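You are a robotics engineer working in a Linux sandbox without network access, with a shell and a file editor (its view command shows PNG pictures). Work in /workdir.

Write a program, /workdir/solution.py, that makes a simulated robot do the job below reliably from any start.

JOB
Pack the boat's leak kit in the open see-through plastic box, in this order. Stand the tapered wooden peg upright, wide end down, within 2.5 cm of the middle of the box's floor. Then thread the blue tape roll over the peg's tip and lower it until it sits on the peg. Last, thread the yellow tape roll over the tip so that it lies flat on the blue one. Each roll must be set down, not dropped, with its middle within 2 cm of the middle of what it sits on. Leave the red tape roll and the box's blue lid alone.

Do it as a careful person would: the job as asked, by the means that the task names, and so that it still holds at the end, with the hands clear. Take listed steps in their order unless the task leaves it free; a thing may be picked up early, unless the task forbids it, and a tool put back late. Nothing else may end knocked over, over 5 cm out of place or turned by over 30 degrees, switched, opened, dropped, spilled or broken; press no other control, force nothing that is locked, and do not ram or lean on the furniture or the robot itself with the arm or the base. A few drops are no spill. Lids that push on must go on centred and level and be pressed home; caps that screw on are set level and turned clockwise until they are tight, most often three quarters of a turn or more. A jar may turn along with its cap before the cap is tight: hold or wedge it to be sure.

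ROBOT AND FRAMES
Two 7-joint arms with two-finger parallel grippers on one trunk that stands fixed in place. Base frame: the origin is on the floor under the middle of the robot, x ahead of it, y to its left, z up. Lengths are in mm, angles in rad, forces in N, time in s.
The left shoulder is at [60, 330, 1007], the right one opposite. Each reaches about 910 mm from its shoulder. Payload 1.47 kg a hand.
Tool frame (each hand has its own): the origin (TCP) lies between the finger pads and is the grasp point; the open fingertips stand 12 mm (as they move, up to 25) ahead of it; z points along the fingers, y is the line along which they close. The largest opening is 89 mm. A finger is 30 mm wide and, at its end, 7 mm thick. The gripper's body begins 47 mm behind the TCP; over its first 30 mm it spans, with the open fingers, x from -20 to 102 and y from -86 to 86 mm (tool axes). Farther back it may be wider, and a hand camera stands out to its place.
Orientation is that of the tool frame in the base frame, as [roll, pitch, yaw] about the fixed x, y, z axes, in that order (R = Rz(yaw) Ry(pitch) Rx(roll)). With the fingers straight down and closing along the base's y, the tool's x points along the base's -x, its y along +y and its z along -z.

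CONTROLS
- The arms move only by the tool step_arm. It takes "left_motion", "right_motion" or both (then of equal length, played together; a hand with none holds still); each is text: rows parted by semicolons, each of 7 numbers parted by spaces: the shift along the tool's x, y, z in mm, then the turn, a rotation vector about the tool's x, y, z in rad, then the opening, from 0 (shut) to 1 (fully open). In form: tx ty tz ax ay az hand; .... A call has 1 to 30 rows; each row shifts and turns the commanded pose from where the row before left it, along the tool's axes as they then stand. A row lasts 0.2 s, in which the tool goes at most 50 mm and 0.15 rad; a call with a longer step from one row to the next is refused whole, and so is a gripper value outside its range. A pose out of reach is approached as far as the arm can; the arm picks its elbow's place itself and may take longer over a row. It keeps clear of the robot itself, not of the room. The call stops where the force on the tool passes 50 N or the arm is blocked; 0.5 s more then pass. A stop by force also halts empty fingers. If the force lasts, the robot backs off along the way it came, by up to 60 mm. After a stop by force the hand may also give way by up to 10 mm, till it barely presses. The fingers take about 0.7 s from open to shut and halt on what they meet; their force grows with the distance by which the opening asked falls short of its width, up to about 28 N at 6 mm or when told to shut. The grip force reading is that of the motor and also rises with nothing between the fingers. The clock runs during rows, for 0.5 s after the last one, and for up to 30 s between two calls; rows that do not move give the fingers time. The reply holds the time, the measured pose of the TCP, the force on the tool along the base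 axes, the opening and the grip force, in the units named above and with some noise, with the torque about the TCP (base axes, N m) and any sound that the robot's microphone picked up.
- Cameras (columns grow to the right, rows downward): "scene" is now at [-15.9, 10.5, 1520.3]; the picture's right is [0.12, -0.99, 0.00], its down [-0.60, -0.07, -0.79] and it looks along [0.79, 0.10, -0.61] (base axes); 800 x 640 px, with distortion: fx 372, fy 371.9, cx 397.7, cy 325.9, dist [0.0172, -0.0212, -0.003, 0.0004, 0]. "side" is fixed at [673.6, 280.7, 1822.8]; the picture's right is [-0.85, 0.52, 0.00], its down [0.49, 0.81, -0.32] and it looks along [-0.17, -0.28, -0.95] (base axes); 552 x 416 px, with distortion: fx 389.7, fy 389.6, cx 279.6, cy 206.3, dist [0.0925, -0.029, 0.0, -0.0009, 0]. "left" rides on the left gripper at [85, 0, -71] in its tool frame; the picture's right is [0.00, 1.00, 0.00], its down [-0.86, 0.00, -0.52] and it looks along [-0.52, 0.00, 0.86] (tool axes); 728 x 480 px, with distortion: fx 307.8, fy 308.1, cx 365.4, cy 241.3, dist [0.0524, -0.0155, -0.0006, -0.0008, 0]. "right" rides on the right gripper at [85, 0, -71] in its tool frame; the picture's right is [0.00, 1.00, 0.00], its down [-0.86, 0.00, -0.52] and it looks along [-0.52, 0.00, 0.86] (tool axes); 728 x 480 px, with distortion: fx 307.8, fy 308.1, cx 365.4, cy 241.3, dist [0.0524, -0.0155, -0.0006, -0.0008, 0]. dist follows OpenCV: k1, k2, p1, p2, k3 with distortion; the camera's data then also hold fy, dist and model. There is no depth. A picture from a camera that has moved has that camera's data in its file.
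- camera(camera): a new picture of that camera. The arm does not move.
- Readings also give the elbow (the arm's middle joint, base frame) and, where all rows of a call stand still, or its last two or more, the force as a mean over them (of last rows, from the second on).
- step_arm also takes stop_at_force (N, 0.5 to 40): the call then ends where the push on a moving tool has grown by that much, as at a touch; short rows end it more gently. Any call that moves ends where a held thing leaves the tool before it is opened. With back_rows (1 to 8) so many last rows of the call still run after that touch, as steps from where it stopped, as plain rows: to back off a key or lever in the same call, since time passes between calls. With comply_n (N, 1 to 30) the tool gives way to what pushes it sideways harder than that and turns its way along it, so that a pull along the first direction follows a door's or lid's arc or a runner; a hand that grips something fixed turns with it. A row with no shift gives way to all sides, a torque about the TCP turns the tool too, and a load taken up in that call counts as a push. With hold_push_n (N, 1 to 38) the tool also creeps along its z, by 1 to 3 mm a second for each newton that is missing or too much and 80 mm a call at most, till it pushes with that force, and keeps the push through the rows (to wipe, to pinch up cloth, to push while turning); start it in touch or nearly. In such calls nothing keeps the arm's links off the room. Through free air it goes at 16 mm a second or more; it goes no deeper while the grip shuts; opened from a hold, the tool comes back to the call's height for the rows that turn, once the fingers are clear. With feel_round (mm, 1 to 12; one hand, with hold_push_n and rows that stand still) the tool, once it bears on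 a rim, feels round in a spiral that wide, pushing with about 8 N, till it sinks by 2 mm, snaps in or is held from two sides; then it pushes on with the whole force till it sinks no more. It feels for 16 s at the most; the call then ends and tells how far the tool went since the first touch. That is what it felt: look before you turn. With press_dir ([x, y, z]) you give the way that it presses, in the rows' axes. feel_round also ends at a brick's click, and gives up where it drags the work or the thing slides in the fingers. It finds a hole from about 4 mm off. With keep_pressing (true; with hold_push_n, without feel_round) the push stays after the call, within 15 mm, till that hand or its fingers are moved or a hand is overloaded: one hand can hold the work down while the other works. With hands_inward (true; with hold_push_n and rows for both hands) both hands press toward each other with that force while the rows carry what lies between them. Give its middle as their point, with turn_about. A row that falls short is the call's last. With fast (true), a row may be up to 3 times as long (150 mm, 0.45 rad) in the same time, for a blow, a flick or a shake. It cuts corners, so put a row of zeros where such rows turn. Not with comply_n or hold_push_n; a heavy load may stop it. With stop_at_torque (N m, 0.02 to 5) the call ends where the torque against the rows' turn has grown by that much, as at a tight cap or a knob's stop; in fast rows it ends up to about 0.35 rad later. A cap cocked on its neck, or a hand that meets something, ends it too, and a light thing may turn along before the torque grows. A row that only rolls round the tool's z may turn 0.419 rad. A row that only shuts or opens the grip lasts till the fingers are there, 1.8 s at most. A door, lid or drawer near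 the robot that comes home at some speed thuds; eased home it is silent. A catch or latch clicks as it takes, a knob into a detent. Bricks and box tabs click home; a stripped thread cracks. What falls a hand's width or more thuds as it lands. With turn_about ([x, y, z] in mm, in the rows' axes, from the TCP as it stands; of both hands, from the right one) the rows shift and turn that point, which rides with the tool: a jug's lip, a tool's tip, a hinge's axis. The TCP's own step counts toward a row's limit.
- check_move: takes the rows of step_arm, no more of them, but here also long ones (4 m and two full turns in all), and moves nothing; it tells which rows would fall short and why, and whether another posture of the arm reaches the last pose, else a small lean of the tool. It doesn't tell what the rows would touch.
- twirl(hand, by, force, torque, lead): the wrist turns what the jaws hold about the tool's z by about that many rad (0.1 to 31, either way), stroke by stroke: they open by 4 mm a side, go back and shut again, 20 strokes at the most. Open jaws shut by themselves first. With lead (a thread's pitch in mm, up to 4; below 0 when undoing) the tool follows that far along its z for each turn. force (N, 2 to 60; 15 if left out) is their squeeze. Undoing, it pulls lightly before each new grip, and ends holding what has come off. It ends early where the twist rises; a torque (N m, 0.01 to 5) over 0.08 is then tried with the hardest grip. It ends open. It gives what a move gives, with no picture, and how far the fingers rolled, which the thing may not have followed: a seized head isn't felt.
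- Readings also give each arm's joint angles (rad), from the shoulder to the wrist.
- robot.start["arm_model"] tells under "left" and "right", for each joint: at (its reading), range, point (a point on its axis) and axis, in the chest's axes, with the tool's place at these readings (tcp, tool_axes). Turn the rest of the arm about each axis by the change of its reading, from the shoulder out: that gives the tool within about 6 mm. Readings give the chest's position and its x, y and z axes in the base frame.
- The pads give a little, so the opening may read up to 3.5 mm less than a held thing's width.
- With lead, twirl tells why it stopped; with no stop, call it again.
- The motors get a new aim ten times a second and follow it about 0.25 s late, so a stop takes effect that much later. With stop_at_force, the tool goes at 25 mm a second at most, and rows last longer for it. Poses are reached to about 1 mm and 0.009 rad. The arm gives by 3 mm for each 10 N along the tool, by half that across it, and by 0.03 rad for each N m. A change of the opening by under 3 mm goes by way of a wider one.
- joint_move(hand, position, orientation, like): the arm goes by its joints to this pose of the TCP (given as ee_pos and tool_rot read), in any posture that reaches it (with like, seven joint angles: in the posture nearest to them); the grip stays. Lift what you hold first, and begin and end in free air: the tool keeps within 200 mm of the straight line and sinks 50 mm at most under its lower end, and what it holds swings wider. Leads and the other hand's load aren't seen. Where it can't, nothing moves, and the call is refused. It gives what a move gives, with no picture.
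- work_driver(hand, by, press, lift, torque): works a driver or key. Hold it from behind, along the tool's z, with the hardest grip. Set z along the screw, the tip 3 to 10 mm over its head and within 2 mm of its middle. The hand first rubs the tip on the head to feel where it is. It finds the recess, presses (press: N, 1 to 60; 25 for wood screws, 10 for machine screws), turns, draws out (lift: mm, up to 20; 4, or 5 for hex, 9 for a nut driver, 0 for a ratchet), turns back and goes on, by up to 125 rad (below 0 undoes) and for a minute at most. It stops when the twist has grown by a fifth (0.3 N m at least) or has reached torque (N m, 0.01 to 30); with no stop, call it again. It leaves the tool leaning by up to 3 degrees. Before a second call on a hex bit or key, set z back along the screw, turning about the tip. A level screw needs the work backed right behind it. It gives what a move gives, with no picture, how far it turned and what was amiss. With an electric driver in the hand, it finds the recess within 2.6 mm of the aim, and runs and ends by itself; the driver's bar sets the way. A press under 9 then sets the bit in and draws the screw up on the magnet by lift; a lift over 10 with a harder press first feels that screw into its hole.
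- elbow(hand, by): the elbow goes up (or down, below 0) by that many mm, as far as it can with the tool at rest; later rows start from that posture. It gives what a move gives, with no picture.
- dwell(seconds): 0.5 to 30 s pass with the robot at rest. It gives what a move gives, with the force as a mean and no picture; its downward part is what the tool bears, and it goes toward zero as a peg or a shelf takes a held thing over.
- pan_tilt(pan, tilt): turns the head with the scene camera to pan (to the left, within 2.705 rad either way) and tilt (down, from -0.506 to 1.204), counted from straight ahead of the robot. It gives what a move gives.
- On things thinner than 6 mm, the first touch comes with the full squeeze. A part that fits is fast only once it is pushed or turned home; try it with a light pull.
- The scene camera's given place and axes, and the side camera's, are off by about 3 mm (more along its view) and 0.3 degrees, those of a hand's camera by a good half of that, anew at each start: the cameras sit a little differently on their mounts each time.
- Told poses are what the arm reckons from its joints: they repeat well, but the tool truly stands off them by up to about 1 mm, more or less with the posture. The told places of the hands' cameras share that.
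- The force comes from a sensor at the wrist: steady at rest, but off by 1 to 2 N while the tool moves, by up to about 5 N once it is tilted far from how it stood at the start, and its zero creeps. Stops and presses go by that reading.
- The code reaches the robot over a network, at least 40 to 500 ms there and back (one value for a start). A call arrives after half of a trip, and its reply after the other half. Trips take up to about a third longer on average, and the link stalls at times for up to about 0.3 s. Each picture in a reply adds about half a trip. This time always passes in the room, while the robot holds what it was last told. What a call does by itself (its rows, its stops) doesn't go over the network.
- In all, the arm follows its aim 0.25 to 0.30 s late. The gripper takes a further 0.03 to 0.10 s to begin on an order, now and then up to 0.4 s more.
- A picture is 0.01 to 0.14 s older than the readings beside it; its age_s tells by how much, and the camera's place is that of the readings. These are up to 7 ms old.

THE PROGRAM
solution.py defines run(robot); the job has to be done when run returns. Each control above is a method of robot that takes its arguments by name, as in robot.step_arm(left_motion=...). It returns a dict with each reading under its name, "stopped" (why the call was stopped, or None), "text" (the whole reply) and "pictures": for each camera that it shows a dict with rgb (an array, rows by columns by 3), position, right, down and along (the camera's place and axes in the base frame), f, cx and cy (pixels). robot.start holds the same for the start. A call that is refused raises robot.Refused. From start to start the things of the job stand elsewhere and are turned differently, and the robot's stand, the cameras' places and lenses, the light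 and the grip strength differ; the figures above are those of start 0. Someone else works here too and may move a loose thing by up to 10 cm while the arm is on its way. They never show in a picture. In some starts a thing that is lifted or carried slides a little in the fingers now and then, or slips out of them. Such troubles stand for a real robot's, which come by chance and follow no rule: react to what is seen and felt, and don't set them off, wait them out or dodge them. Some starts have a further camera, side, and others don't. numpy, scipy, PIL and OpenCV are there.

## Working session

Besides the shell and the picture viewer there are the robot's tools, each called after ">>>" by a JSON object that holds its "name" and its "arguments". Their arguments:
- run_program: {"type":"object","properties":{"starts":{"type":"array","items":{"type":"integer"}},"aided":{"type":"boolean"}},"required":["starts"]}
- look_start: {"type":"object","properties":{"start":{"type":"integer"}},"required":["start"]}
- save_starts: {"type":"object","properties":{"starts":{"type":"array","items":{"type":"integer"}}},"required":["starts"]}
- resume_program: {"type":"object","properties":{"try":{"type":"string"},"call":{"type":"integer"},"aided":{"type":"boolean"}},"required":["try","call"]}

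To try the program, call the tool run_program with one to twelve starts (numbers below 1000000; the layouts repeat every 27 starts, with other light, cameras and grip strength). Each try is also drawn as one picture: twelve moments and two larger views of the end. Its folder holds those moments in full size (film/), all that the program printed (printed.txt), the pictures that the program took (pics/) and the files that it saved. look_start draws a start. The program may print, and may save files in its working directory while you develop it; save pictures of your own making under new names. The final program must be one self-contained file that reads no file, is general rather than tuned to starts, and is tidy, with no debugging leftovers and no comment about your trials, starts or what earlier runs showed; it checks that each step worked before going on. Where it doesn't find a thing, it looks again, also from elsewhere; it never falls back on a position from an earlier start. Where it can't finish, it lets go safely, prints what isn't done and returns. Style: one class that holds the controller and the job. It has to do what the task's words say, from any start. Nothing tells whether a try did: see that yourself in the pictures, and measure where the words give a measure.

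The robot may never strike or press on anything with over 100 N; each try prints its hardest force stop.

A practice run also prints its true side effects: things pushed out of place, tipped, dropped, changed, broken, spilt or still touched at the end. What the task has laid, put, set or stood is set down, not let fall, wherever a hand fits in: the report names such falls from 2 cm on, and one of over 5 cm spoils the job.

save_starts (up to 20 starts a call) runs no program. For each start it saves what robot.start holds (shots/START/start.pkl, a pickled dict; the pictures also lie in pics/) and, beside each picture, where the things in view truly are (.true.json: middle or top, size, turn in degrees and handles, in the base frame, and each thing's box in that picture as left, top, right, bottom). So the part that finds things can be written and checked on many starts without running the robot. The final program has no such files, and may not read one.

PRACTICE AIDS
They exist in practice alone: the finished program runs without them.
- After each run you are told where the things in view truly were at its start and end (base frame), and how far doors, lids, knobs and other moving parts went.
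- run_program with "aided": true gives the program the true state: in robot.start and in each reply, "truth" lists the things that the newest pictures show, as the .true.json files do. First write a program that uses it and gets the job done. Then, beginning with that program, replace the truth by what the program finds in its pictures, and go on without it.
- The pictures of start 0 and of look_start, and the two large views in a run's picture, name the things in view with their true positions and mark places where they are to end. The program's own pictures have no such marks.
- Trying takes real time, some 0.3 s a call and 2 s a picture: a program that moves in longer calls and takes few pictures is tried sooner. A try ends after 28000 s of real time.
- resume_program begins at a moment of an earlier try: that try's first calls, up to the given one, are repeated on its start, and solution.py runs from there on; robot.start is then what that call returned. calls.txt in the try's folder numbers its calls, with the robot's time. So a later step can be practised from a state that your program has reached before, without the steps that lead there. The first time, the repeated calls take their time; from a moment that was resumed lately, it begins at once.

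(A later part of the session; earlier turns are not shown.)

```bash
cd /workdir; cat > tab.py <<'E'
import json,glob,pickle,sys
for s in range(40):
    things={}
    for f in glob.glob(f'shots/{s}/pics/*.true.json'):
        for t in json.load(open(f))['things']:
            things[(t['name'],tuple(t.get('centre',t.get('top'))))]=t
    d=pickle.load(open(f'shots/{s}/start.pkl','rb'))
    print(s,list(d['pictures']),d['left_ee_pos'],d['right_ee_pos'],d['chest position'])
    for (n,c),t in things.items():
        if n in('softwood bung','insulating tape roll','food box'):
            print('   ',n[:12],c,t['size'],t['yaw'],t.get('tilt'),t.get('foot_top_z'))
    print('      ',[(n,c) for n,c in things if n not in('softwood bung','insulating tape roll','food box')])
E
python3 tab.py
```

```text
0 ['scene', 'right', 'left', 'side'] [358.6, 157.8, 1204.2] [381.0, -90.7, 1131.2] [0.0, 0.1, 1007.0]
    softwood bun (644.0, 46.0, 947.0) [40.0, 40.0, 75.0] 79.0 0 [910.0, 985.0]
    insulating t (700.0, 214.0, 919.0) [54.0, 54.0, 18.0] 77.0 0 [910.0, 928.0]
    insulating t (807.0, 229.0, 919.0) [54.0, 54.0, 18.0] -2.0 0 [910.0, 928.0]
    food box (627.0, -185.0, 944.0) [187.0, 128.0, 67.0] 93.0 0 [910.0, 977.0]
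    insulating t (630.0, 300.0, 919.0) [54.0, 54.0, 18.0] -90.0 0 [910.0, 928.0]
       [('blue box', (627.0, -185.0, 914.0)), ('upper basket key', (736.0, -115.0, 1180.0)), ('lower basket key', (736.0, -115.0, 1070.0)), ('air fryer heat dial', (724.0, -115.0, 985.0)), ('upper air fryer drawer', (810.0, 22.0, 1179.0))]
1 ['scene', 'right', 'left', 'side'] [364.6, 142.0, 1204.4] [373.6, -117.4, 1184.9] [0.0, -0.1, 1007.0]
    softwood bun (691.0, -45.0, 947.0) [40.0, 40.0, 75.0] -64.0 0 [910.0, 985.0]
    insulating t (657.0, 181.0, 919.0) [54.0, 54.0, 18.0] 178.0 0 [910.0, 928.0]
    insulating t (802.0, 261.0, 919.0) [54.0, 54.0, 18.0] 28.0 0 [910.0, 928.0]
    food box (695.0, -190.0, 944.0) [187.0, 128.0, 67.0] -90.0 0 [910.0, 977.0]
       [('blue box', (695.0, -190.0, 914.0)), ('upper basket key', (786.0, -115.0, 1180.0)), ('lower basket key', (786.0, -115.0, 1070.0)), ('air fryer heat dial', (774.0, -115.0, 985.0))]
2 ['scene', 'right', 'left', 'side'] [361.9, 150.2, 1207.2] [367.3, -136.2, 1167.6] [0.0, -0.2, 1007.0]
    softwood bun (564.0, -58.0, 947.0) [40.0, 40.0, 75.0] 1.0 0 [910.0, 985.0]
    insulating t (548.0, 156.0, 919.0) [54.0, 54.0, 18.0] 16.0 0 [910.0, 928.0]
    insulating t (679.0, 252.0, 919.0) [54.0, 54.0, 18.0] -151.0 0 [910.0, 928.0]
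    food box (595.0, -190.0, 944.0) [187.0, 128.0, 67.0] -90.0 0 [910.0, 977.0]
    insulating t (580.0, 300.0, 919.0) [54.0, 54.0, 18.0] -90.0 0 [910.0, 928.0]
       [('blue box', (595.0, -190.0, 914.0)), ('upper basket key', (686.0, -115.0, 1180.0)), ('lower basket key', (686.0, -115.0, 1070.0)), ('air fryer heat dial', (674.0, -115.0, 985.0)), ('upper air fryer drawer', (760.0, 22.0, 1179.0))]
3 ['scene', 'right', 'left', 'side'] [376.8, 268.7, 1126.8] [366.8, -136.9, 1229.0] [0.1, -0.1, 1007.0]
    softwood bun (642.0, 47.0, 947.0) [40.0, 40.0, 75.0] -61.0 0 [910.0, 985.0]
    insulating t (728.0, 302.0, 919.0) [54.0, 54.0, 18.0] 27.0 0 [910.0, 928.0]
    insulating t (714.0, 199.0, 919.0) [54.0, 54.0, 18.0] 55.0 0 [910.0, 928.0]
    insulating t (630.0, 300.0, 919.0) [54.0, 54.0, 18.0] -90.0 0 [910.0, 928.0]
    food box (636.0, -125.0, 944.0) [187.0, 128.0, 67.0] -81.0 0 [910.0, 977.0]
       [('blue box', (636.0, -125.0, 914.0)), ('upper basket key', (736.0, -115.0, 1180.0)), ('lower basket key', (736.0, -115.0, 1070.0)), ('air fryer heat dial', (724.0, -115.0, 985.0)), ('lid', (700.0, 480.0, 915.0))]
4 ['scene', 'right', 'left', 'side'] [334.0, 205.3, 1163.0] [380.9, -89.2, 1183.4] [0.0, 0.1, 1007.0]
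    softwood bun (676.0, 15.0, 947.0) [40.0, 40.0, 75.0] -64.0 0 [910.0, 985.0]
    insulating t (652.0, 202.0, 919.0) [54.0, 54.0, 18.0] 36.0 0 [910.0, 928.0]
    insulating t (898.0, 357.0, 919.0) [54.0, 54.0, 18.0] -29.0 0 [910.0, 928.0]
    food box (695.0, -140.0, 944.0) [187.0, 128.0, 67.0] -90.0 0 [910.0, 977.0]
    insulating t (680.0, 350.0, 919.0) [54.0, 54.0, 18.0] -90.0 0 [910.0, 928.0]
       [('blue box', (695.0, -140.0, 914.0)), ('upper basket key', (786.0, -65.0, 1180.0)), ('lower basket key', (786.0, -65.0, 1070.0)), ('air fryer heat dial', (774.0, -65.0, 985.0))]
5 ['scene', 'right', 'left', 'side'] [329.5, 211.9, 1196.5] [457.8, -69.8, 1145.1] [-0.1, 0.0, 1007.2]
    softwood bun (701.0, 92.0, 947.0) [40.0, 40.0, 75.0] -154.0 0 [910.0, 985.0]
    insulating t (619.0, 186.0, 919.0) [54.0, 54.0, 18.0] 64.0 0 [910.0, 928.0]
    insulating t (807.0, 274.0, 919.0) [54.0, 54.0, 18.0] 153.0 0 [910.0, 928.0]
    food box (644.0, -89.0, 944.0) [187.0, 128.0, 67.0] -89.0 0 [910.0, 977.0]
    insulating t (630.0, 300.0, 919.0) [54.0, 54.0, 18.0] -90.0 0 [910.0, 928.0]
       [('blue box', (644.0, -89.0, 914.0)), ('upper basket key', (736.0, -115.0, 1180.0)), ('lower basket key', (736.0, -115.0, 1070.0)), ('air fryer heat dial', (724.0, -115.0, 985.0)), ('upper air fryer drawer', (810.0, 22.0, 1179.0)), ('lower air fryer drawer', (810.0, 22.0, 995.0)), ('potato', (863.0, -60.0, 1327.0))]
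6 ['scene', 'right', 'left', 'side'] [311.3, 237.4, 1220.3] [385.1, -71.6, 1183.9] [0.3, -0.1, 1007.1]
    softwood bun (622.0, 88.0, 947.0) [40.0, 40.0, 75.0] -157.0 0 [910.0, 985.0]
    insulating t (536.0, 179.0, 919.0) [54.0, 54.0, 18.0] -84.0 0 [910.0, 928.0]
    insulating t (809.0, 324.0, 919.0) [54.0, 54.0, 18.0] -52.0 0 [910.0, 928.0]
    food box (595.0, -190.0, 944.0) [187.0, 128.0, 67.0] -90.0 0 [910.0, 977.0]
    insulating t (580.0, 300.0, 919.0) [54.0, 54.0, 18.0] -90.0 0 [910.0, 928.0]
       [('blue box', (595.0, -190.0, 914.0)), ('upper basket key', (686.0, -115.0, 1180.0)), ('lower basket key', (686.0, -115.0, 1070.0)), ('air fryer heat dial', (674.0, -115.0, 985.0)), ('upper air fryer drawer', (760.0, 22.0, 1179.0)), ('lower air fryer drawer', (760.0, 22.0, 995.0)), ('potato', (813.0, -60.0, 1327.0))]
7 ['scene', 'right', 'left', 'side'] [374.7, 114.9, 1222.1] [347.0, -182.0, 1177.0] [0.1, 0.0, 1006.9]
    softwood bun (636.0, -10.0, 947.0) [40.0, 40.0, 75.0] 56.0 0 [910.0, 985.0]
    insulating t (637.0, 80.0, 919.0) [54.0, 54.0, 18.0] 64.0 0 [910.0, 928.0]
    insulating t (673.0, 159.0, 919.0) [54.0, 54.0, 18.0] 9.0 0 [910.0, 928.0]
    food box (630.0, -240.0, 944.0) [187.0, 128.0, 67.0] 102.0 0 [910.0, 977.0]
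    insulating t (630.0, 250.0, 919.0) [54.0, 54.0, 18.0] -90.0 0 [910.0, 928.0]
       [('blue box', (630.0, -240.0, 914.0)), ('upper basket key', (736.0, -165.0, 1180.0)), ('lower basket key', (736.0, -165.0, 1070.0)), ('air fryer heat dial', (724.0, -165.0, 985.0))]
8 ['scene', 'right', 'left', 'side'] [320.1, -9.6, 1201.3] [357.7, -426.4, 1141.9] [0.1, 0.0, 1006.9]
    softwood bun (477.0, -368.0, 947.0) [40.0, 40.0, 75.0] 143.0 0 [910.0, 985.0]
    insulating t (757.0, -343.0, 919.0) [54.0, 54.0, 18.0] 108.0 0 [910.0, 928.0]
    insulating t (645.0, -254.0, 919.0) [54.0, 54.0, 18.0] -123.0 0 [910.0, 928.0]
    food box (401.0, -497.0, 944.0) [187.0, 128.0, 67.0] -122.0 0 [910.0, 977.0]
       [('blue box', (401.0, -497.0, 914.0)), ('upper basket key', (475.0, -566.0, 1180.0)), ('lower basket key', (475.0, -566.0, 1070.0)), ('air fryer heat dial', (466.0, -558.0, 985.0)), ('upper air fryer drawer', (624.0, -522.0, 1179.0)), ('lower air fryer drawer', (624.0, -522.0, 995.0)), ('air fryer', (677.0, -620.0, 1102.0)), ('terracotta dish', (667.0, -610.0, 1312.0))]
9 ['scene', 'right', 'left', 'side'] [333.8, 203.4, 1131.2] [371.4, -124.7, 1142.1] [-0.1, -0.1, 1007.2]
    softwood bun (633.0, 167.0, 947.0) [40.0, 40.0, 75.0] -107.0 0 [910.0, 985.0]
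    insulating t (640.0, 80.0, 919.0) [54.0, 54.0, 18.0] 98.0 0 [910.0, 928.0]
    insulating t (790.0, 258.0, 919.0) [54.0, 54.0, 18.0] -96.0 0 [910.0, 928.0]
    food box (695.0, -190.0, 944.0) [187.0, 128.0, 67.0] -90.0 0 [910.0, 977.0]
    insulating t (680.0, 300.0, 919.0) [54.0, 54.0, 18.0] -90.0 0 [910.0, 928.0]
       [('blue box', (695.0, -190.0, 914.0)), ('upper basket key', (786.0, -115.0, 1180.0)), ('lower basket key', (786.0, -115.0, 1070.0)), ('air fryer heat dial', (774.0, -115.0, 985.0))]
10 ['scene', 'right', 'left', 'side'] [344.9, 185.5, 1234.7] [374.3, -114.4, 1221.6] [-0.0, -0.1, 1007.1]
    softwood bun (698.0, -83.0, 947.0) [40.0, 40.0, 75.0] -31.0 0 [910.0, 985.0]
    insulating t (748.0, 254.0, 919.0) [54.0, 54.0, 18.0] 73.0 0 [910.0, 928.0]
    insulating t (846.0, 244.0, 919.0) [54.0, 54.0, 18.0] -75.0 0 [910.0, 928.0]
    food box (643.0, -285.0, 944.0) [187.0, 128.0, 67.0] 179.0 0 [910.0, 977.0]
    insulating t (630.0, 250.0, 919.0) [54.0, 54.0, 18.0] -90.0 0 [910.0, 928.0]
       [('blue box', (643.0, -285.0, 914.0)), ('lower basket key', (736.0, -165.0, 1070.0)), ('air fryer heat dial', (724.0, -165.0, 985.0)), ('upper air fryer drawer', (810.0, -28.0, 1179.0))]
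11 ['scene', 'right', 'left', 'side'] [357.6, 160.8, 1197.9] [356.9, -160.2, 1221.8] [0.0, 0.1, 1007.0]
    softwood bun (705.0, -80.0, 947.0) [40.0, 40.0, 75.0] 176.0 0 [910.0, 985.0]
    insulating t (645.0, 120.0, 919.0) [54.0, 54.0, 18.0] -115.0 0 [910.0, 928.0]
    insulating t (802.0, 191.0, 919.0) [54.0, 54.0, 18.0] -24.0 0 [910.0, 928.0]
    insulating t (630.0, 250.0, 919.0) [54.0, 54.0, 18.0] -90.0 0 [910.0, 928.0]
    food box (645.0, -240.0, 944.0) [187.0, 128.0, 67.0] -90.0 0 [910.0, 977.0]
       [('blue box', (645.0, -240.0, 914.0)), ('upper basket key', (736.0, -165.0, 1180.0)), ('lower basket key', (736.0, -165.0, 1070.0)), ('air fryer heat dial', (724.0, -165.0, 985.0))]
12 ['scene', 'right', 'left', 'side'] [349.9, 176.5, 1177.1] [371.5, -123.5, 1195.8] [0.0, -0.1, 1007.0]
    softwood bun (571.0, -89.0, 947.0) [40.0, 40.0, 75.0] 77.0 0 [910.0, 985.0]
    insulating t (691.0, 267.0, 919.0) [54.0, 54.0, 18.0] 155.0 0 [910.0, 928.0]
    insulating t (802.0, 181.0, 919.0) [54.0, 54.0, 18.0] -68.0 0 [910.0, 928.0]
    insulating t (580.0, 250.0, 919.0) [54.0, 54.0, 18.0] -90.0 0 [910.0, 928.0]
    food box (595.0, -240.0, 944.0) [187.0, 128.0, 67.0] -90.0 0 [910.0, 977.0]
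       [('blue box', (595.0, -240.0, 914.0)), ('upper basket key', (686.0, -165.0, 1180.0)), ('lower basket key', (686.0, -165.0, 1070.0)), ('air fryer heat dial', (674.0, -165.0, 985.0)), ('upper air fryer drawer', (760.0, -28.0, 1179.0)), ('lower air fryer drawer', (760.0, -28.0, 995.0))]
13 ['scene', 'right', 'left', 'side'] [329.4, 211.3, 1127.9] [373.2, -117.9, 1170.7] [-0.3, 0.0, 1007.3]
    softwood bun (602.0, 11.0, 947.0) [40.0, 40.0, 75.0] -99.0 0 [910.0, 985.0]
    insulating t (681.0, 149.0, 919.0) [54.0, 54.0, 18.0] 96.0 0 [910.0, 928.0]
    insulating t (756.0, 233.0, 919.0) [54.0, 54.0, 18.0] 133.0 0 [910.0, 928.0]
    food box (645.0, -140.0, 944.0) [187.0, 128.0, 67.0] -90.0 0 [910.0, 977.0]
    insulating t (630.0, 350.0, 919.0) [54.0, 54.0, 18.0] -90.0 0 [910.0, 928.0]
       [('blue box', (645.0, -140.0, 914.0)), ('upper basket key', (736.0, -65.0, 1180.0)), ('lower basket key', (736.0, -65.0, 1070.0)), ('air fryer heat dial', (724.0, -65.0, 985.0))]
14 ['scene', 'right', 'left', 'side'] [350.6, 174.4, 1153.3] [378.7, -100.7, 1164.4] [0.0, -0.1, 1007.0]
    softwood bun (688.0, 15.0, 947.0) [40.0, 40.0, 75.0] 128.0 0 [910.0, 985.0]
    insulating t (722.0, 374.0, 919.0) [54.0, 54.0, 18.0] -17.0 0 [910.0, 928.0]
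    insulating t (654.0, 124.0, 919.0) [54.0, 54.0, 18.0] -1.0 0 [910.0, 928.0]
    food box (645.0, -140.0, 944.0) [187.0, 128.0, 67.0] -90.0 0 [910.0, 977.0]
    insulating t (630.0, 350.0, 919.0) [54.0, 54.0, 18.0] -90.0 0 [910.0, 928.0]
       [('blue box', (645.0, -140.0, 914.0)), ('upper basket key', (736.0, -65.0, 1180.0)), ('lower basket key', (736.0, -65.0, 1070.0)), ('air fryer heat dial', (724.0, -65.0, 985.0))]
15 ['scene', 'right', 'left', 'side'] [296.4, 255.8, 1221.1] [458.8, -63.2, 1181.9] [-0.1, -0.1, 1007.0]
    softwood bun (769.0, 269.0, 947.0) [40.0, 40.0, 75.0] 22.0 0 [910.0, 985.0]
    insulating t (670.0, 47.0, 919.0) [54.0, 54.0, 18.0] -36.0 0 [910.0, 928.0]
    insulating t (791.0, 368.0, 919.0) [54.0, 54.0, 18.0] -51.0 0 [910.0, 928.0]
    food box (645.0, -140.0, 944.0) [187.0, 128.0, 67.0] -90.0 0 [910.0, 977.0]
       [('blue box', (645.0, -140.0, 914.0)), ('upper basket key', (736.0, -65.0, 1180.0)), ('lower basket key', (736.0, -65.0, 1070.0)), ('air fryer heat dial', (724.0, -65.0, 985.0)), ('upper air fryer drawer', (810.0, 72.0, 1179.0)), ('lower air fryer drawer', (810.0, 72.0, 995.0)), ('potato', (863.0, -10.0, 1327.0))]
16 ['scene', 'right', 'left', 'side'] [390.5, 248.5, 1161.3] [385.9, -67.9, 1150.8] [0.0, 0.1, 1007.2]
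    softwood bun (606.0, 84.0, 947.0) [40.0, 40.0, 75.0] 3.0 0 [910.0, 985.0]
    insulating t (727.0, 262.0, 919.0) [54.0, 54.0, 18.0] 112.0 0 [910.0, 928.0]
    insulating t (597.0, 247.0, 919.0) [54.0, 54.0, 18.0] -153.0 0 [910.0, 928.0]
    food box (645.0, -140.0, 944.0) [187.0, 128.0, 67.0] -90.0 0 [910.0, 977.0]
    insulating t (630.0, 350.0, 919.0) [54.0, 54.0, 18.0] -90.0 0 [910.0, 928.0]
       [('blue box', (645.0, -140.0, 914.0)), ('upper basket key', (736.0, -65.0, 1180.0)), ('lower basket key', (736.0, -65.0, 1070.0)), ('air fryer heat dial', (724.0, -65.0, 985.0)), ('upper air fryer drawer', (810.0, 72.0, 1179.0))]
17 ['scene', 'right', 'left', 'side'] [374.7, 113.4, 1217.2] [370.4, -124.4, 1215.6] [0.1, 0.1, 1007.1]
    softwood bun (713.0, -2.0, 947.0) [40.0, 40.0, 75.0] -20.0 0 [910.0, 985.0]
    insulating t (711.0, -69.0, 919.0) [54.0, 54.0, 18.0] -84.0 0 [910.0, 928.0]
    insulating t (867.0, 229.0, 919.0) [54.0, 54.0, 18.0] 166.0 0 [910.0, 928.0]
    food box (695.0, -240.0, 944.0) [187.0, 128.0, 67.0] -90.0 0 [910.0, 977.0]
    insulating t (680.0, 250.0, 919.0) [54.0, 54.0, 18.0] -90.0 0 [910.0, 928.0]
       [('blue box', (695.0, -240.0, 914.0)), ('upper basket key', (786.0, -165.0, 1180.0)), ('lower basket key', (786.0, -165.0, 1070.0))]
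18 ['scene', 'right', 'left', 'side'] [369.8, 128.7, 1188.7] [347.2, -181.2, 1218.0] [0.1, 0.0, 1006.9]
    softwood bun (739.0, -162.0, 947.0) [40.0, 40.0, 75.0] -164.0 0 [910.0, 985.0]
    insulating t (673.0, 113.0, 919.0) [54.0, 54.0, 18.0] 31.0 0 [910.0, 928.0]
    insulating t (726.0, 272.0, 919.0) [54.0, 54.0, 18.0] -7.0 0 [910.0, 928.0]
    food box (622.0, -100.0, 944.0) [187.0, 128.0, 67.0] -93.0 0 [910.0, 977.0]
    insulating t (630.0, 350.0, 919.0) [54.0, 54.0, 18.0] -90.0 0 [910.0, 928.0]
       [('blue box', (622.0, -100.0, 914.0)), ('upper basket key', (736.0, -65.0, 1180.0)), ('lower basket key', (736.0, -65.0, 1070.0)), ('microwave door', (658.0, -494.0, 1222.0)), ('upper air fryer drawer', (810.0, 72.0, 1179.0))]
19 ['scene', 'right', 'left', 'side'] [342.9, 189.3, 1176.5] [374.3, -115.9, 1212.7] [0.1, 0.0, 1007.0]
    softwood bun (707.0, 90.0, 947.0) [40.0, 40.0, 75.0] -30.0 0 [910.0, 985.0]
    insulating t (648.0, 162.0, 919.0) [54.0, 54.0, 18.0] 169.0 0 [910.0, 928.0]
    insulating t (687.0, 273.0, 919.0) [54.0, 54.0, 18.0] -174.0 0 [910.0, 928.0]
    food box (692.0, -101.0, 944.0) [187.0, 128.0, 67.0] -76.0 0 [910.0, 977.0]
       [('blue box', (692.0, -101.0, 914.0)), ('upper basket key', (786.0, -65.0, 1180.0)), ('lower basket key', (786.0, -65.0, 1070.0))]
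20 ['scene', 'right', 'left', 'side'] [336.7, 199.9, 1175.8] [375.8, -111.6, 1151.9] [0.0, -0.1, 1006.8]
    softwood bun (637.0, 89.0, 947.0) [40.0, 40.0, 75.0] -122.0 0 [910.0, 985.0]
    insulating t (548.0, 116.0, 919.0) [54.0, 54.0, 18.0] -39.0 0 [910.0, 928.0]
    insulating t (731.0, 135.0, 919.0) [54.0, 54.0, 18.0] 24.0 0 [910.0, 928.0]
    food box (595.0, -240.0, 944.0) [187.0, 128.0, 67.0] -90.0 0 [910.0, 977.0]
    insulating t (580.0, 250.0, 919.0) [54.0, 54.0, 18.0] -90.0 0 [910.0, 928.0]
       [('blue box', (595.0, -240.0, 914.0)), ('air fryer heat dial', (674.0, -165.0, 985.0)), ('upper air fryer drawer', (760.0, -28.0, 1179.0)), ('lower air fryer drawer', (760.0, -28.0, 995.0))]
21 ['scene', 'right', 'left', 'side'] [324.7, 218.5, 1220.1] [318.0, -39.7, 1168.5] [-0.1, 0.0, 1007.1]
    softwood bun (720.0, 261.0, 947.0) [40.0, 40.0, 75.0] 23.0 0 [910.0, 985.0]
    insulating t (709.0, 53.0, 919.0) [54.0, 54.0, 18.0] -67.0 0 [910.0, 928.0]
    insulating t (636.0, 279.0, 919.0) [54.0, 54.0, 18.0] -146.0 0 [910.0, 928.0]
    insulating t (516.0, 234.0, 919.0) [54.0, 54.0, 18.0] -45.0 0 [910.0, 928.0]
       [('blue box', (873.0, -102.0, 914.0)), ('lid', (438.0, 410.0, 915.0))]
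22 ['scene', 'right', 'left', 'side'] [368.4, 133.2, 1156.6] [366.8, -135.5, 1201.2] [-0.1, 0.1, 1006.8]
    softwood bun (577.0, -37.0, 947.0) [40.0, 40.0, 75.0] 18.0 0 [910.0, 985.0]
    insulating t (600.0, 105.0, 919.0) [54.0, 54.0, 18.0] 41.0 0 [910.0, 928.0]
    insulating t (654.0, 299.0, 919.0) [54.0, 54.0, 18.0] -3.0 0 [910.0, 928.0]
    food box (595.0, -190.0, 944.0) [187.0, 128.0, 67.0] -90.0 0 [910.0, 977.0]
    insulating t (580.0, 300.0, 919.0) [54.0, 54.0, 18.0] -90.0 0 [910.0, 928.0]
       [('blue box', (595.0, -190.0, 914.0)), ('upper basket key', (686.0, -115.0, 1180.0)), ('lower basket key', (686.0, -115.0, 1070.0)), ('air fryer heat dial', (674.0, -115.0, 985.0)), ('upper air fryer drawer', (760.0, 22.0, 1179.0)), ('lower air fryer drawer', (760.0, 22.0, 995.0))]
23 ['scene', 'right', 'left', 'side'] [345.8, 183.7, 1186.6] [386.0, -67.0, 1127.6] [-0.1, 0.1, 1006.9]
    softwood bun (604.0, 83.0, 947.0) [40.0, 40.0, 75.0] -47.0 0 [910.0, 985.0]
    insulating t (791.0, 238.0, 919.0) [54.0, 54.0, 18.0] 113.0 0 [910.0, 928.0]
    insulating t (649.0, 222.0, 919.0) [54.0, 54.0, 18.0] 43.0 0 [910.0, 928.0]
    food box (640.0, -152.0, 944.0) [187.0, 128.0, 67.0] 80.0 0 [910.0, 977.0]
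    insulating t (630.0, 300.0, 919.0) [54.0, 54.0, 18.0] -90.0 0 [910.0, 928.0]
       [('blue box', (640.0, -152.0, 914.0)), ('upper basket key', (736.0, -115.0, 1180.0)), ('lower basket key', (736.0, -115.0, 1070.0)), ('air fryer heat dial', (724.0, -115.0, 985.0)), ('upper air fryer drawer', (810.0, 22.0, 1179.0))]
24 ['scene', 'right', 'left', 'side'] [356.6, 161.5, 1213.7] [375.4, -111.1, 1216.0] [-0.1, -0.1, 1007.0]
    softwood bun (534.0, 73.0, 947.0) [40.0, 40.0, 75.0] -12.0 0 [910.0, 985.0]
    insulating t (610.0, 79.0, 919.0) [54.0, 54.0, 18.0] 128.0 0 [910.0, 928.0]
    insulating t (802.0, 278.0, 919.0) [54.0, 54.0, 18.0] 157.0 0 [910.0, 928.0]
    food box (584.0, -172.0, 944.0) [187.0, 128.0, 67.0] -97.0 0 [910.0, 977.0]
    insulating t (580.0, 250.0, 919.0) [54.0, 54.0, 18.0] -90.0 0 [910.0, 928.0]
       [('blue box', (584.0, -172.0, 914.0)), ('upper basket key', (686.0, -165.0, 1180.0)), ('lower basket key', (686.0, -165.0, 1070.0)), ('air fryer heat dial', (674.0, -165.0, 985.0)), ('upper air fryer drawer', (760.0, -28.0, 1179.0)), ('potato', (813.0, -110.0, 1327.0))]
25 ['scene', 'right', 'left', 'side'] [327.0, 215.3, 1155.9] [377.2, -106.1, 1181.4] [0.1, 0.1, 1007.1]
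    softwood bun (559.0, 139.0, 947.0) [40.0, 40.0, 75.0] 92.0 0 [910.0, 985.0]
    insulating t (552.0, 55.0, 919.0) [54.0, 54.0, 18.0] 102.0 0 [910.0, 928.0]
    insulating t (733.0, 166.0, 919.0) [54.0, 54.0, 18.0] 101.0 0 [910.0, 928.0]
    food box (564.0, -216.0, 944.0) [187.0, 128.0, 67.0] 92.0 0 [910.0, 977.0]
    insulating t (580.0, 250.0, 919.0) [54.0, 54.0, 18.0] -90.0 0 [910.0, 928.0]
       [('blue box', (564.0, -216.0, 914.0)), ('upper basket key', (686.0, -165.0, 1180.0)), ('lower basket key', (686.0, -165.0, 1070.0)), ('air fryer heat dial', (674.0, -165.0, 985.0)), ('upper air fryer drawer', (760.0, -28.0, 1179.0)), ('lower air fryer drawer', (760.0, -28.0, 995.0))]
26 ['scene', 'right', 'left', 'side'] [369.3, 130.5, 1185.3] [334.9, -203.5, 1229.7] [0.0, -0.1, 1006.9]
    softwood bun (688.0, -107.0, 947.0) [40.0, 40.0, 75.0] -168.0 0 [910.0, 985.0]
    insulating t (656.0, 36.0, 919.0) [54.0, 54.0, 18.0] 82.0 0 [910.0, 928.0]
    insulating t (842.0, 216.0, 919.0) [54.0, 54.0, 18.0] -104.0 0 [910.0, 928.0]
    insulating t (680.0, 250.0, 919.0) [54.0, 54.0, 18.0] -90.0 0 [910.0, 928.0]
       [('blue box', (695.0, -240.0, 914.0))]
27 ['scene', 'right', 'left', 'side'] [352.1, 171.5, 1156.9] [378.7, -97.3, 1206.9] [0.0, -0.1, 1006.9]
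    softwood bun (644.0, 46.0, 947.0) [40.0, 40.0, 75.0] 79.0 0 [910.0, 985.0]
    insulating t (700.0, 214.0, 919.0) [54.0, 54.0, 18.0] 77.0 0 [910.0, 928.0]
    insulating t (807.0, 229.0, 919.0) [54.0, 54.0, 18.0] -2.0 0 [910.0, 928.0]
    food box (627.0, -185.0, 944.0) [187.0, 128.0, 67.0] 93.0 0 [910.0, 977.0]
    insulating t (630.0, 300.0, 919.0) [54.0, 54.0, 18.0] -90.0 0 [910.0, 928.0]
       [('blue box', (627.0, -185.0, 914.0)), ('upper basket key', (736.0, -115.0, 1180.0)), ('lower basket key', (736.0, -115.0, 1070.0)), ('air fryer heat dial', (724.0, -115.0, 985.0)), ('upper air fryer drawer', (810.0, 22.0, 1179.0))]
28 ['scene', 'right', 'left', 'side'] [346.8, 183.2, 1150.4] [361.8, -150.7, 1174.9] [0.2, -0.0, 1007.0]
    softwood bun (691.0, -45.0, 947.0) [40.0, 40.0, 75.0] -64.0 0 [910.0, 985.0]
    insulating t (657.0, 181.0, 919.0) [54.0, 54.0, 18.0] 178.0 0 [910.0, 928.0]
    insulating t (802.0, 261.0, 919.0) [54.0, 54.0, 18.0] 28.0 0 [910.0, 928.0]
    food box (695.0, -190.0, 944.0) [187.0, 128.0, 67.0] -90.0 0 [910.0, 977.0]
    insulating t (680.0, 300.0, 919.0) [54.0, 54.0, 18.0] -90.0 0 [910.0, 928.0]
       [('blue box', (695.0, -190.0, 914.0)), ('upper basket key', (786.0, -115.0, 1180.0)), ('lower basket key', (786.0, -115.0, 1070.0))]
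29 ['scene', 'right', 'left', 'side'] [342.1, 190.3, 1225.4] [376.6, -108.7, 1154.1] [-0.2, 0.1, 1007.1]
    softwood bun (564.0, -58.0, 947.0) [40.0, 40.0, 75.0] 1.0 0 [910.0, 985.0]
    insulating t (548.0, 156.0, 919.0) [54.0, 54.0, 18.0] 16.0 0 [910.0, 928.0]
    insulating t (679.0, 252.0, 919.0) [54.0, 54.0, 18.0] -151.0 0 [910.0, 928.0]
    food box (595.0, -190.0, 944.0) [187.0, 128.0, 67.0] -90.0 0 [910.0, 977.0]
    insulating t (580.0, 300.0, 919.0) [54.0, 54.0, 18.0] -90.0 0 [910.0, 928.0]
       [('blue box', (595.0, -190.0, 914.0)), ('upper basket key', (686.0, -115.0, 1180.0)), ('lower basket key', (686.0, -115.0, 1070.0)), ('air fryer heat dial', (674.0, -115.0, 985.0)), ('upper air fryer drawer', (760.0, 22.0, 1179.0)), ('lower air fryer drawer', (760.0, 22.0, 995.0))]
30 ['scene', 'right', 'left', 'side'] [340.9, 193.1, 1143.6] [370.0, -128.0, 1131.0] [-0.1, 0.1, 1007.1]
    softwood bun (642.0, 47.0, 947.0) [40.0, 40.0, 75.0] -61.0 0 [910.0, 985.0]
    insulating t (728.0, 302.0, 919.0) [54.0, 54.0, 18.0] 27.0 0 [910.0, 928.0]
    insulating t (714.0, 199.0, 919.0) [54.0, 54.0, 18.0] 55.0 0 [910.0, 928.0]
    food box (636.0, -125.0, 944.0) [187.0, 128.0, 67.0] -81.0 0 [910.0, 977.0]
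    insulating t (630.0, 300.0, 919.0) [54.0, 54.0, 18.0] -90.0 0 [910.0, 928.0]
       [('blue box', (636.0, -125.0, 914.0)), ('upper basket key', (736.0, -115.0, 1180.0)), ('lower basket key', (736.0, -115.0, 1070.0)), ('air fryer heat dial', (724.0, -115.0, 985.0))]
31 ['scene', 'right', 'left', 'side'] [386.9, 254.2, 1195.2] [381.3, -89.1, 1216.3] [-0.0, -0.0, 1007.1]
    softwood bun (676.0, 15.0, 947.0) [40.0, 40.0, 75.0] -64.0 0 [910.0, 985.0]
    insulating t (652.0, 202.0, 919.0) [54.0, 54.0, 18.0] 36.0 0 [910.0, 928.0]
    insulating t (898.0, 357.0, 919.0) [54.0, 54.0, 18.0] -29.0 0 [910.0, 928.0]
    insulating t (680.0, 350.0, 919.0) [54.0, 54.0, 18.0] -90.0 0 [910.0, 928.0]
    food box (695.0, -140.0, 944.0) [187.0, 128.0, 67.0] -90.0 0 [910.0, 977.0]
       [('blue box', (695.0, -140.0, 914.0)), ('upper basket key', (786.0, -65.0, 1180.0)), ('lower basket key', (786.0, -65.0, 1070.0))]
32 ['scene', 'right', 'left', 'side'] [343.9, 187.8, 1129.6] [370.0, -130.1, 1149.9] [0.1, -0.0, 1007.1]
    softwood bun (701.0, 92.0, 947.0) [40.0, 40.0, 75.0] -154.0 0 [910.0, 985.0]
    insulating t (619.0, 186.0, 919.0) [54.0, 54.0, 18.0] 64.0 0 [910.0, 928.0]
    insulating t (807.0, 274.0, 919.0) [54.0, 54.0, 18.0] 153.0 0 [910.0, 928.0]
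    food box (644.0, -89.0, 944.0) [187.0, 128.0, 67.0] -89.0 0 [910.0, 977.0]
    insulating t (630.0, 300.0, 919.0) [54.0, 54.0, 18.0] -90.0 0 [910.0, 928.0]
       [('blue box', (644.0, -89.0, 914.0)), ('upper basket key', (736.0, -115.0, 1180.0)), ('lower basket key', (736.0, -115.0, 1070.0)), ('air fryer heat dial', (724.0, -115.0, 985.0))]
33 ['scene', 'right', 'left', 'side'] [323.6, 220.2, 1136.7] [382.0, -86.9, 1214.0] [-0.1, -0.2, 1007.0]
    softwood bun (622.0, 88.0, 947.0) [40.0, 40.0, 75.0] -157.0 0 [910.0, 985.0]
    insulating t (536.0, 179.0, 919.0) [54.0, 54.0, 18.0] -84.0 0 [910.0, 928.0]
    insulating t (809.0, 324.0, 919.0) [54.0, 54.0, 18.0] -52.0 0 [910.0, 928.0]
    insulating t (580.0, 300.0, 919.0) [54.0, 54.0, 18.0] -90.0 0 [910.0, 928.0]
    food box (595.0, -190.0, 944.0) [187.0, 128.0, 67.0] -90.0 0 [910.0, 977.0]
       [('blue box', (595.0, -190.0, 914.0)), ('upper basket key', (686.0, -115.0, 1180.0)), ('lower basket key', (686.0, -115.0, 1070.0)), ('air fryer heat dial', (674.0, -115.0, 985.0)), ('upper air fryer drawer', (760.0, 22.0, 1179.0)), ('potato', (813.0, -60.0, 1327.0))]
34 ['scene', 'right', 'left', 'side'] [363.6, 145.4, 1138.3] [354.8, -164.8, 1163.4] [-0.1, -0.0, 1007.0]
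    softwood bun (636.0, -10.0, 947.0) [40.0, 40.0, 75.0] 56.0 0 [910.0, 985.0]
    insulating t (637.0, 80.0, 919.0) [54.0, 54.0, 18.0] 64.0 0 [910.0, 928.0]
    insulating t (673.0, 159.0, 919.0) [54.0, 54.0, 18.0] 9.0 0 [910.0, 928.0]
    insulating t (630.0, 250.0, 919.0) [54.0, 54.0, 18.0] -90.0 0 [910.0, 928.0]
    food box (630.0, -240.0, 944.0) [187.0, 128.0, 67.0] 102.0 0 [910.0, 977.0]
       [('blue box', (630.0, -240.0, 914.0)), ('upper basket key', (736.0, -165.0, 1180.0)), ('lower basket key', (736.0, -165.0, 1070.0)), ('air fryer heat dial', (724.0, -165.0, 985.0))]
35 ['scene', 'right', 'left', 'side'] [318.4, -37.1, 1159.7] [318.5, -392.6, 1227.1] [0.1, -0.1, 1006.9]
    softwood bun (477.0, -368.0, 947.0) [40.0, 40.0, 75.0] 143.0 0 [910.0, 985.0]
    insulating t (757.0, -343.0, 919.0) [54.0, 54.0, 18.0] 108.0 0 [910.0, 928.0]
    insulating t (645.0, -254.0, 919.0) [54.0, 54.0, 18.0] -123.0 0 [910.0, 928.0]
    food box (401.0, -497.0, 944.0) [187.0, 128.0, 67.0] -122.0 0 [910.0, 977.0]
       [('blue box', (401.0, -497.0, 914.0)), ('upper basket key', (475.0, -566.0, 1180.0)), ('lower basket key', (475.0, -566.0, 1070.0)), ('air fryer heat dial', (466.0, -558.0, 985.0)), ('upper air fryer drawer', (624.0, -522.0, 1179.0)), ('potato', (603.0, -617.0, 1327.0)), ('lower air fryer drawer', (624.0, -522.0, 995.0)), ('terracotta dish', (667.0, -610.0, 1312.0)), ('air fryer', (677.0, -620.0, 1102.0))]
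36 ['scene', 'right', 'left', 'side'] [378.3, 266.7, 1129.9] [373.3, -118.6, 1175.9] [-0.1, -0.0, 1007.0]
    softwood bun (633.0, 167.0, 947.0) [40.0, 40.0, 75.0] -107.0 0 [910.0, 985.0]
    insulating t (640.0, 80.0, 919.0) [54.0, 54.0, 18.0] 98.0 0 [910.0, 928.0]
    insulating t (790.0, 258.0, 919.0) [54.0, 54.0, 18.0] -96.0 0 [910.0, 928.0]
    insulating t (680.0, 300.0, 919.0) [54.0, 54.0, 18.0] -90.0 0 [910.0, 928.0]
    food box (695.0, -190.0, 944.0) [187.0, 128.0, 67.0] -90.0 0 [910.0, 977.0]
       [('blue box', (695.0, -190.0, 914.0)), ('upper basket key', (786.0, -115.0, 1180.0)), ('lower basket key', (786.0, -115.0, 1070.0)), ('air fryer heat dial', (774.0, -115.0, 985.0))]
37 ['scene', 'right', 'left', 'side'] [363.9, 145.3, 1145.1] [356.6, -599.4, 1148.7] [0.1, -0.0, 1007.0]
    softwood bun (698.0, -83.0, 947.0) [40.0, 40.0, 75.0] -31.0 0 [910.0, 985.0]
    insulating t (748.0, 254.0, 919.0) [54.0, 54.0, 18.0] 73.0 0 [910.0, 928.0]
    insulating t (846.0, 244.0, 919.0) [54.0, 54.0, 18.0] -75.0 0 [910.0, 928.0]
    insulating t (630.0, 250.0, 919.0) [54.0, 54.0, 18.0] -90.0 0 [910.0, 928.0]
       [('blue box', (643.0, -285.0, 914.0)), ('microwave door', (658.0, -594.0, 1222.0)), ('microwave stop button', (642.0, -817.0, 1120.0)), ('mug cupboard door', (594.0, -650.0, 874.0))]
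38 ['scene', 'right', 'left', 'side'] [365.4, 141.1, 1181.6] [365.6, -138.9, 1132.2] [0.1, 0.1, 1006.9]
    softwood bun (705.0, -80.0, 947.0) [40.0, 40.0, 75.0] 176.0 0 [910.0, 985.0]
    insulating t (645.0, 120.0, 919.0) [54.0, 54.0, 18.0] -115.0 0 [910.0, 928.0]
    insulating t (802.0, 191.0, 919.0) [54.0, 54.0, 18.0] -24.0 0 [910.0, 928.0]
    food box (645.0, -240.0, 944.0) [187.0, 128.0, 67.0] -90.0 0 [910.0, 977.0]
    insulating t (630.0, 250.0, 919.0) [54.0, 54.0, 18.0] -90.0 0 [910.0, 928.0]
       [('blue box', (645.0, -240.0, 914.0)), ('upper basket key', (736.0, -165.0, 1180.0)), ('lower basket key', (736.0, -165.0, 1070.0)), ('air fryer heat dial', (724.0, -165.0, 985.0))]
39 ['scene', 'right', 'left', 'side'] [367.7, 133.8, 1165.9] [358.5, -157.9, 1179.0] [-0.1, 0.1, 1006.9]
    softwood bun (571.0, -89.0, 947.0) [40.0, 40.0, 75.0] 77.0 0 [910.0, 985.0]
    insulating t (691.0, 267.0, 919.0) [54.0, 54.0, 18.0] 155.0 0 [910.0, 928.0]
    insulating t (802.0, 181.0, 919.0) [54.0, 54.0, 18.0] -68.0 0 [910.0, 928.0]
    insulating t (580.0, 250.0, 919.0) [54.0, 54.0, 18.0] -90.0 0 [910.0, 928.0]
    food box (595.0, -240.0, 944.0) [187.0, 128.0, 67.0] -90.0 0 [910.0, 977.0]
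       [('blue box', (595.0, -240.0, 914.0)), ('upper basket key', (686.0, -165.0, 1180.0)), ('lower basket key', (686.0, -165.0, 1070.0)), ('air fryer heat dial', (674.0, -165.0, 985.0)), ('upper air fryer drawer', (760.0, -28.0, 1179.0))]
```

```bash
cd /workdir; mkdir -p viz; cat > mont.py <<'E'
import cv2,numpy as np,sys
def mont(files,out,cols,scale=1.0,labels=None):
    ims=[]
    for i,f in enumerate(files):
        im=cv2.imread(f) if isinstance(f,str) else f.copy()
        im=cv2.resize(im,None,fx=scale,fy=scale,interpolation=cv2.INTER_AREA if scale<1 else cv2.INTER_CUBIC)
        if labels: cv2.putText(im,str(labels[i]),(5,20),0,0.6,(0,255,255),2)
        ims.append(im)
    H=max(i.shape[0] for i in ims);W=max(i.shape[1] for i in ims)
    rows=(len(ims)+cols-1)//cols
    M=np.zeros((H*rows,W*cols,3),np.uint8)
    for k,im in enumerate(ims):
        r,c=divmod(k,cols);M[r*H:r*H+im.shape[0],c*W:c*W+im.shape[1]]=im
    cv2.imwrite(out,M)
if __name__=='__main__':
    for j in range(3):
        ss=list(range(j*9,j*9+9))
        mont([f'shots/{s}/pics/000_side.png' for s in ss],f'viz/side{j}.png',3,1.0,ss)
        mont([f'shots/{s}/pics/000_scene.png' for s in ss],f'viz/scene{j}.png',3,0.75,ss)
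E
python3 mont.py
```

```text
(no output)
```

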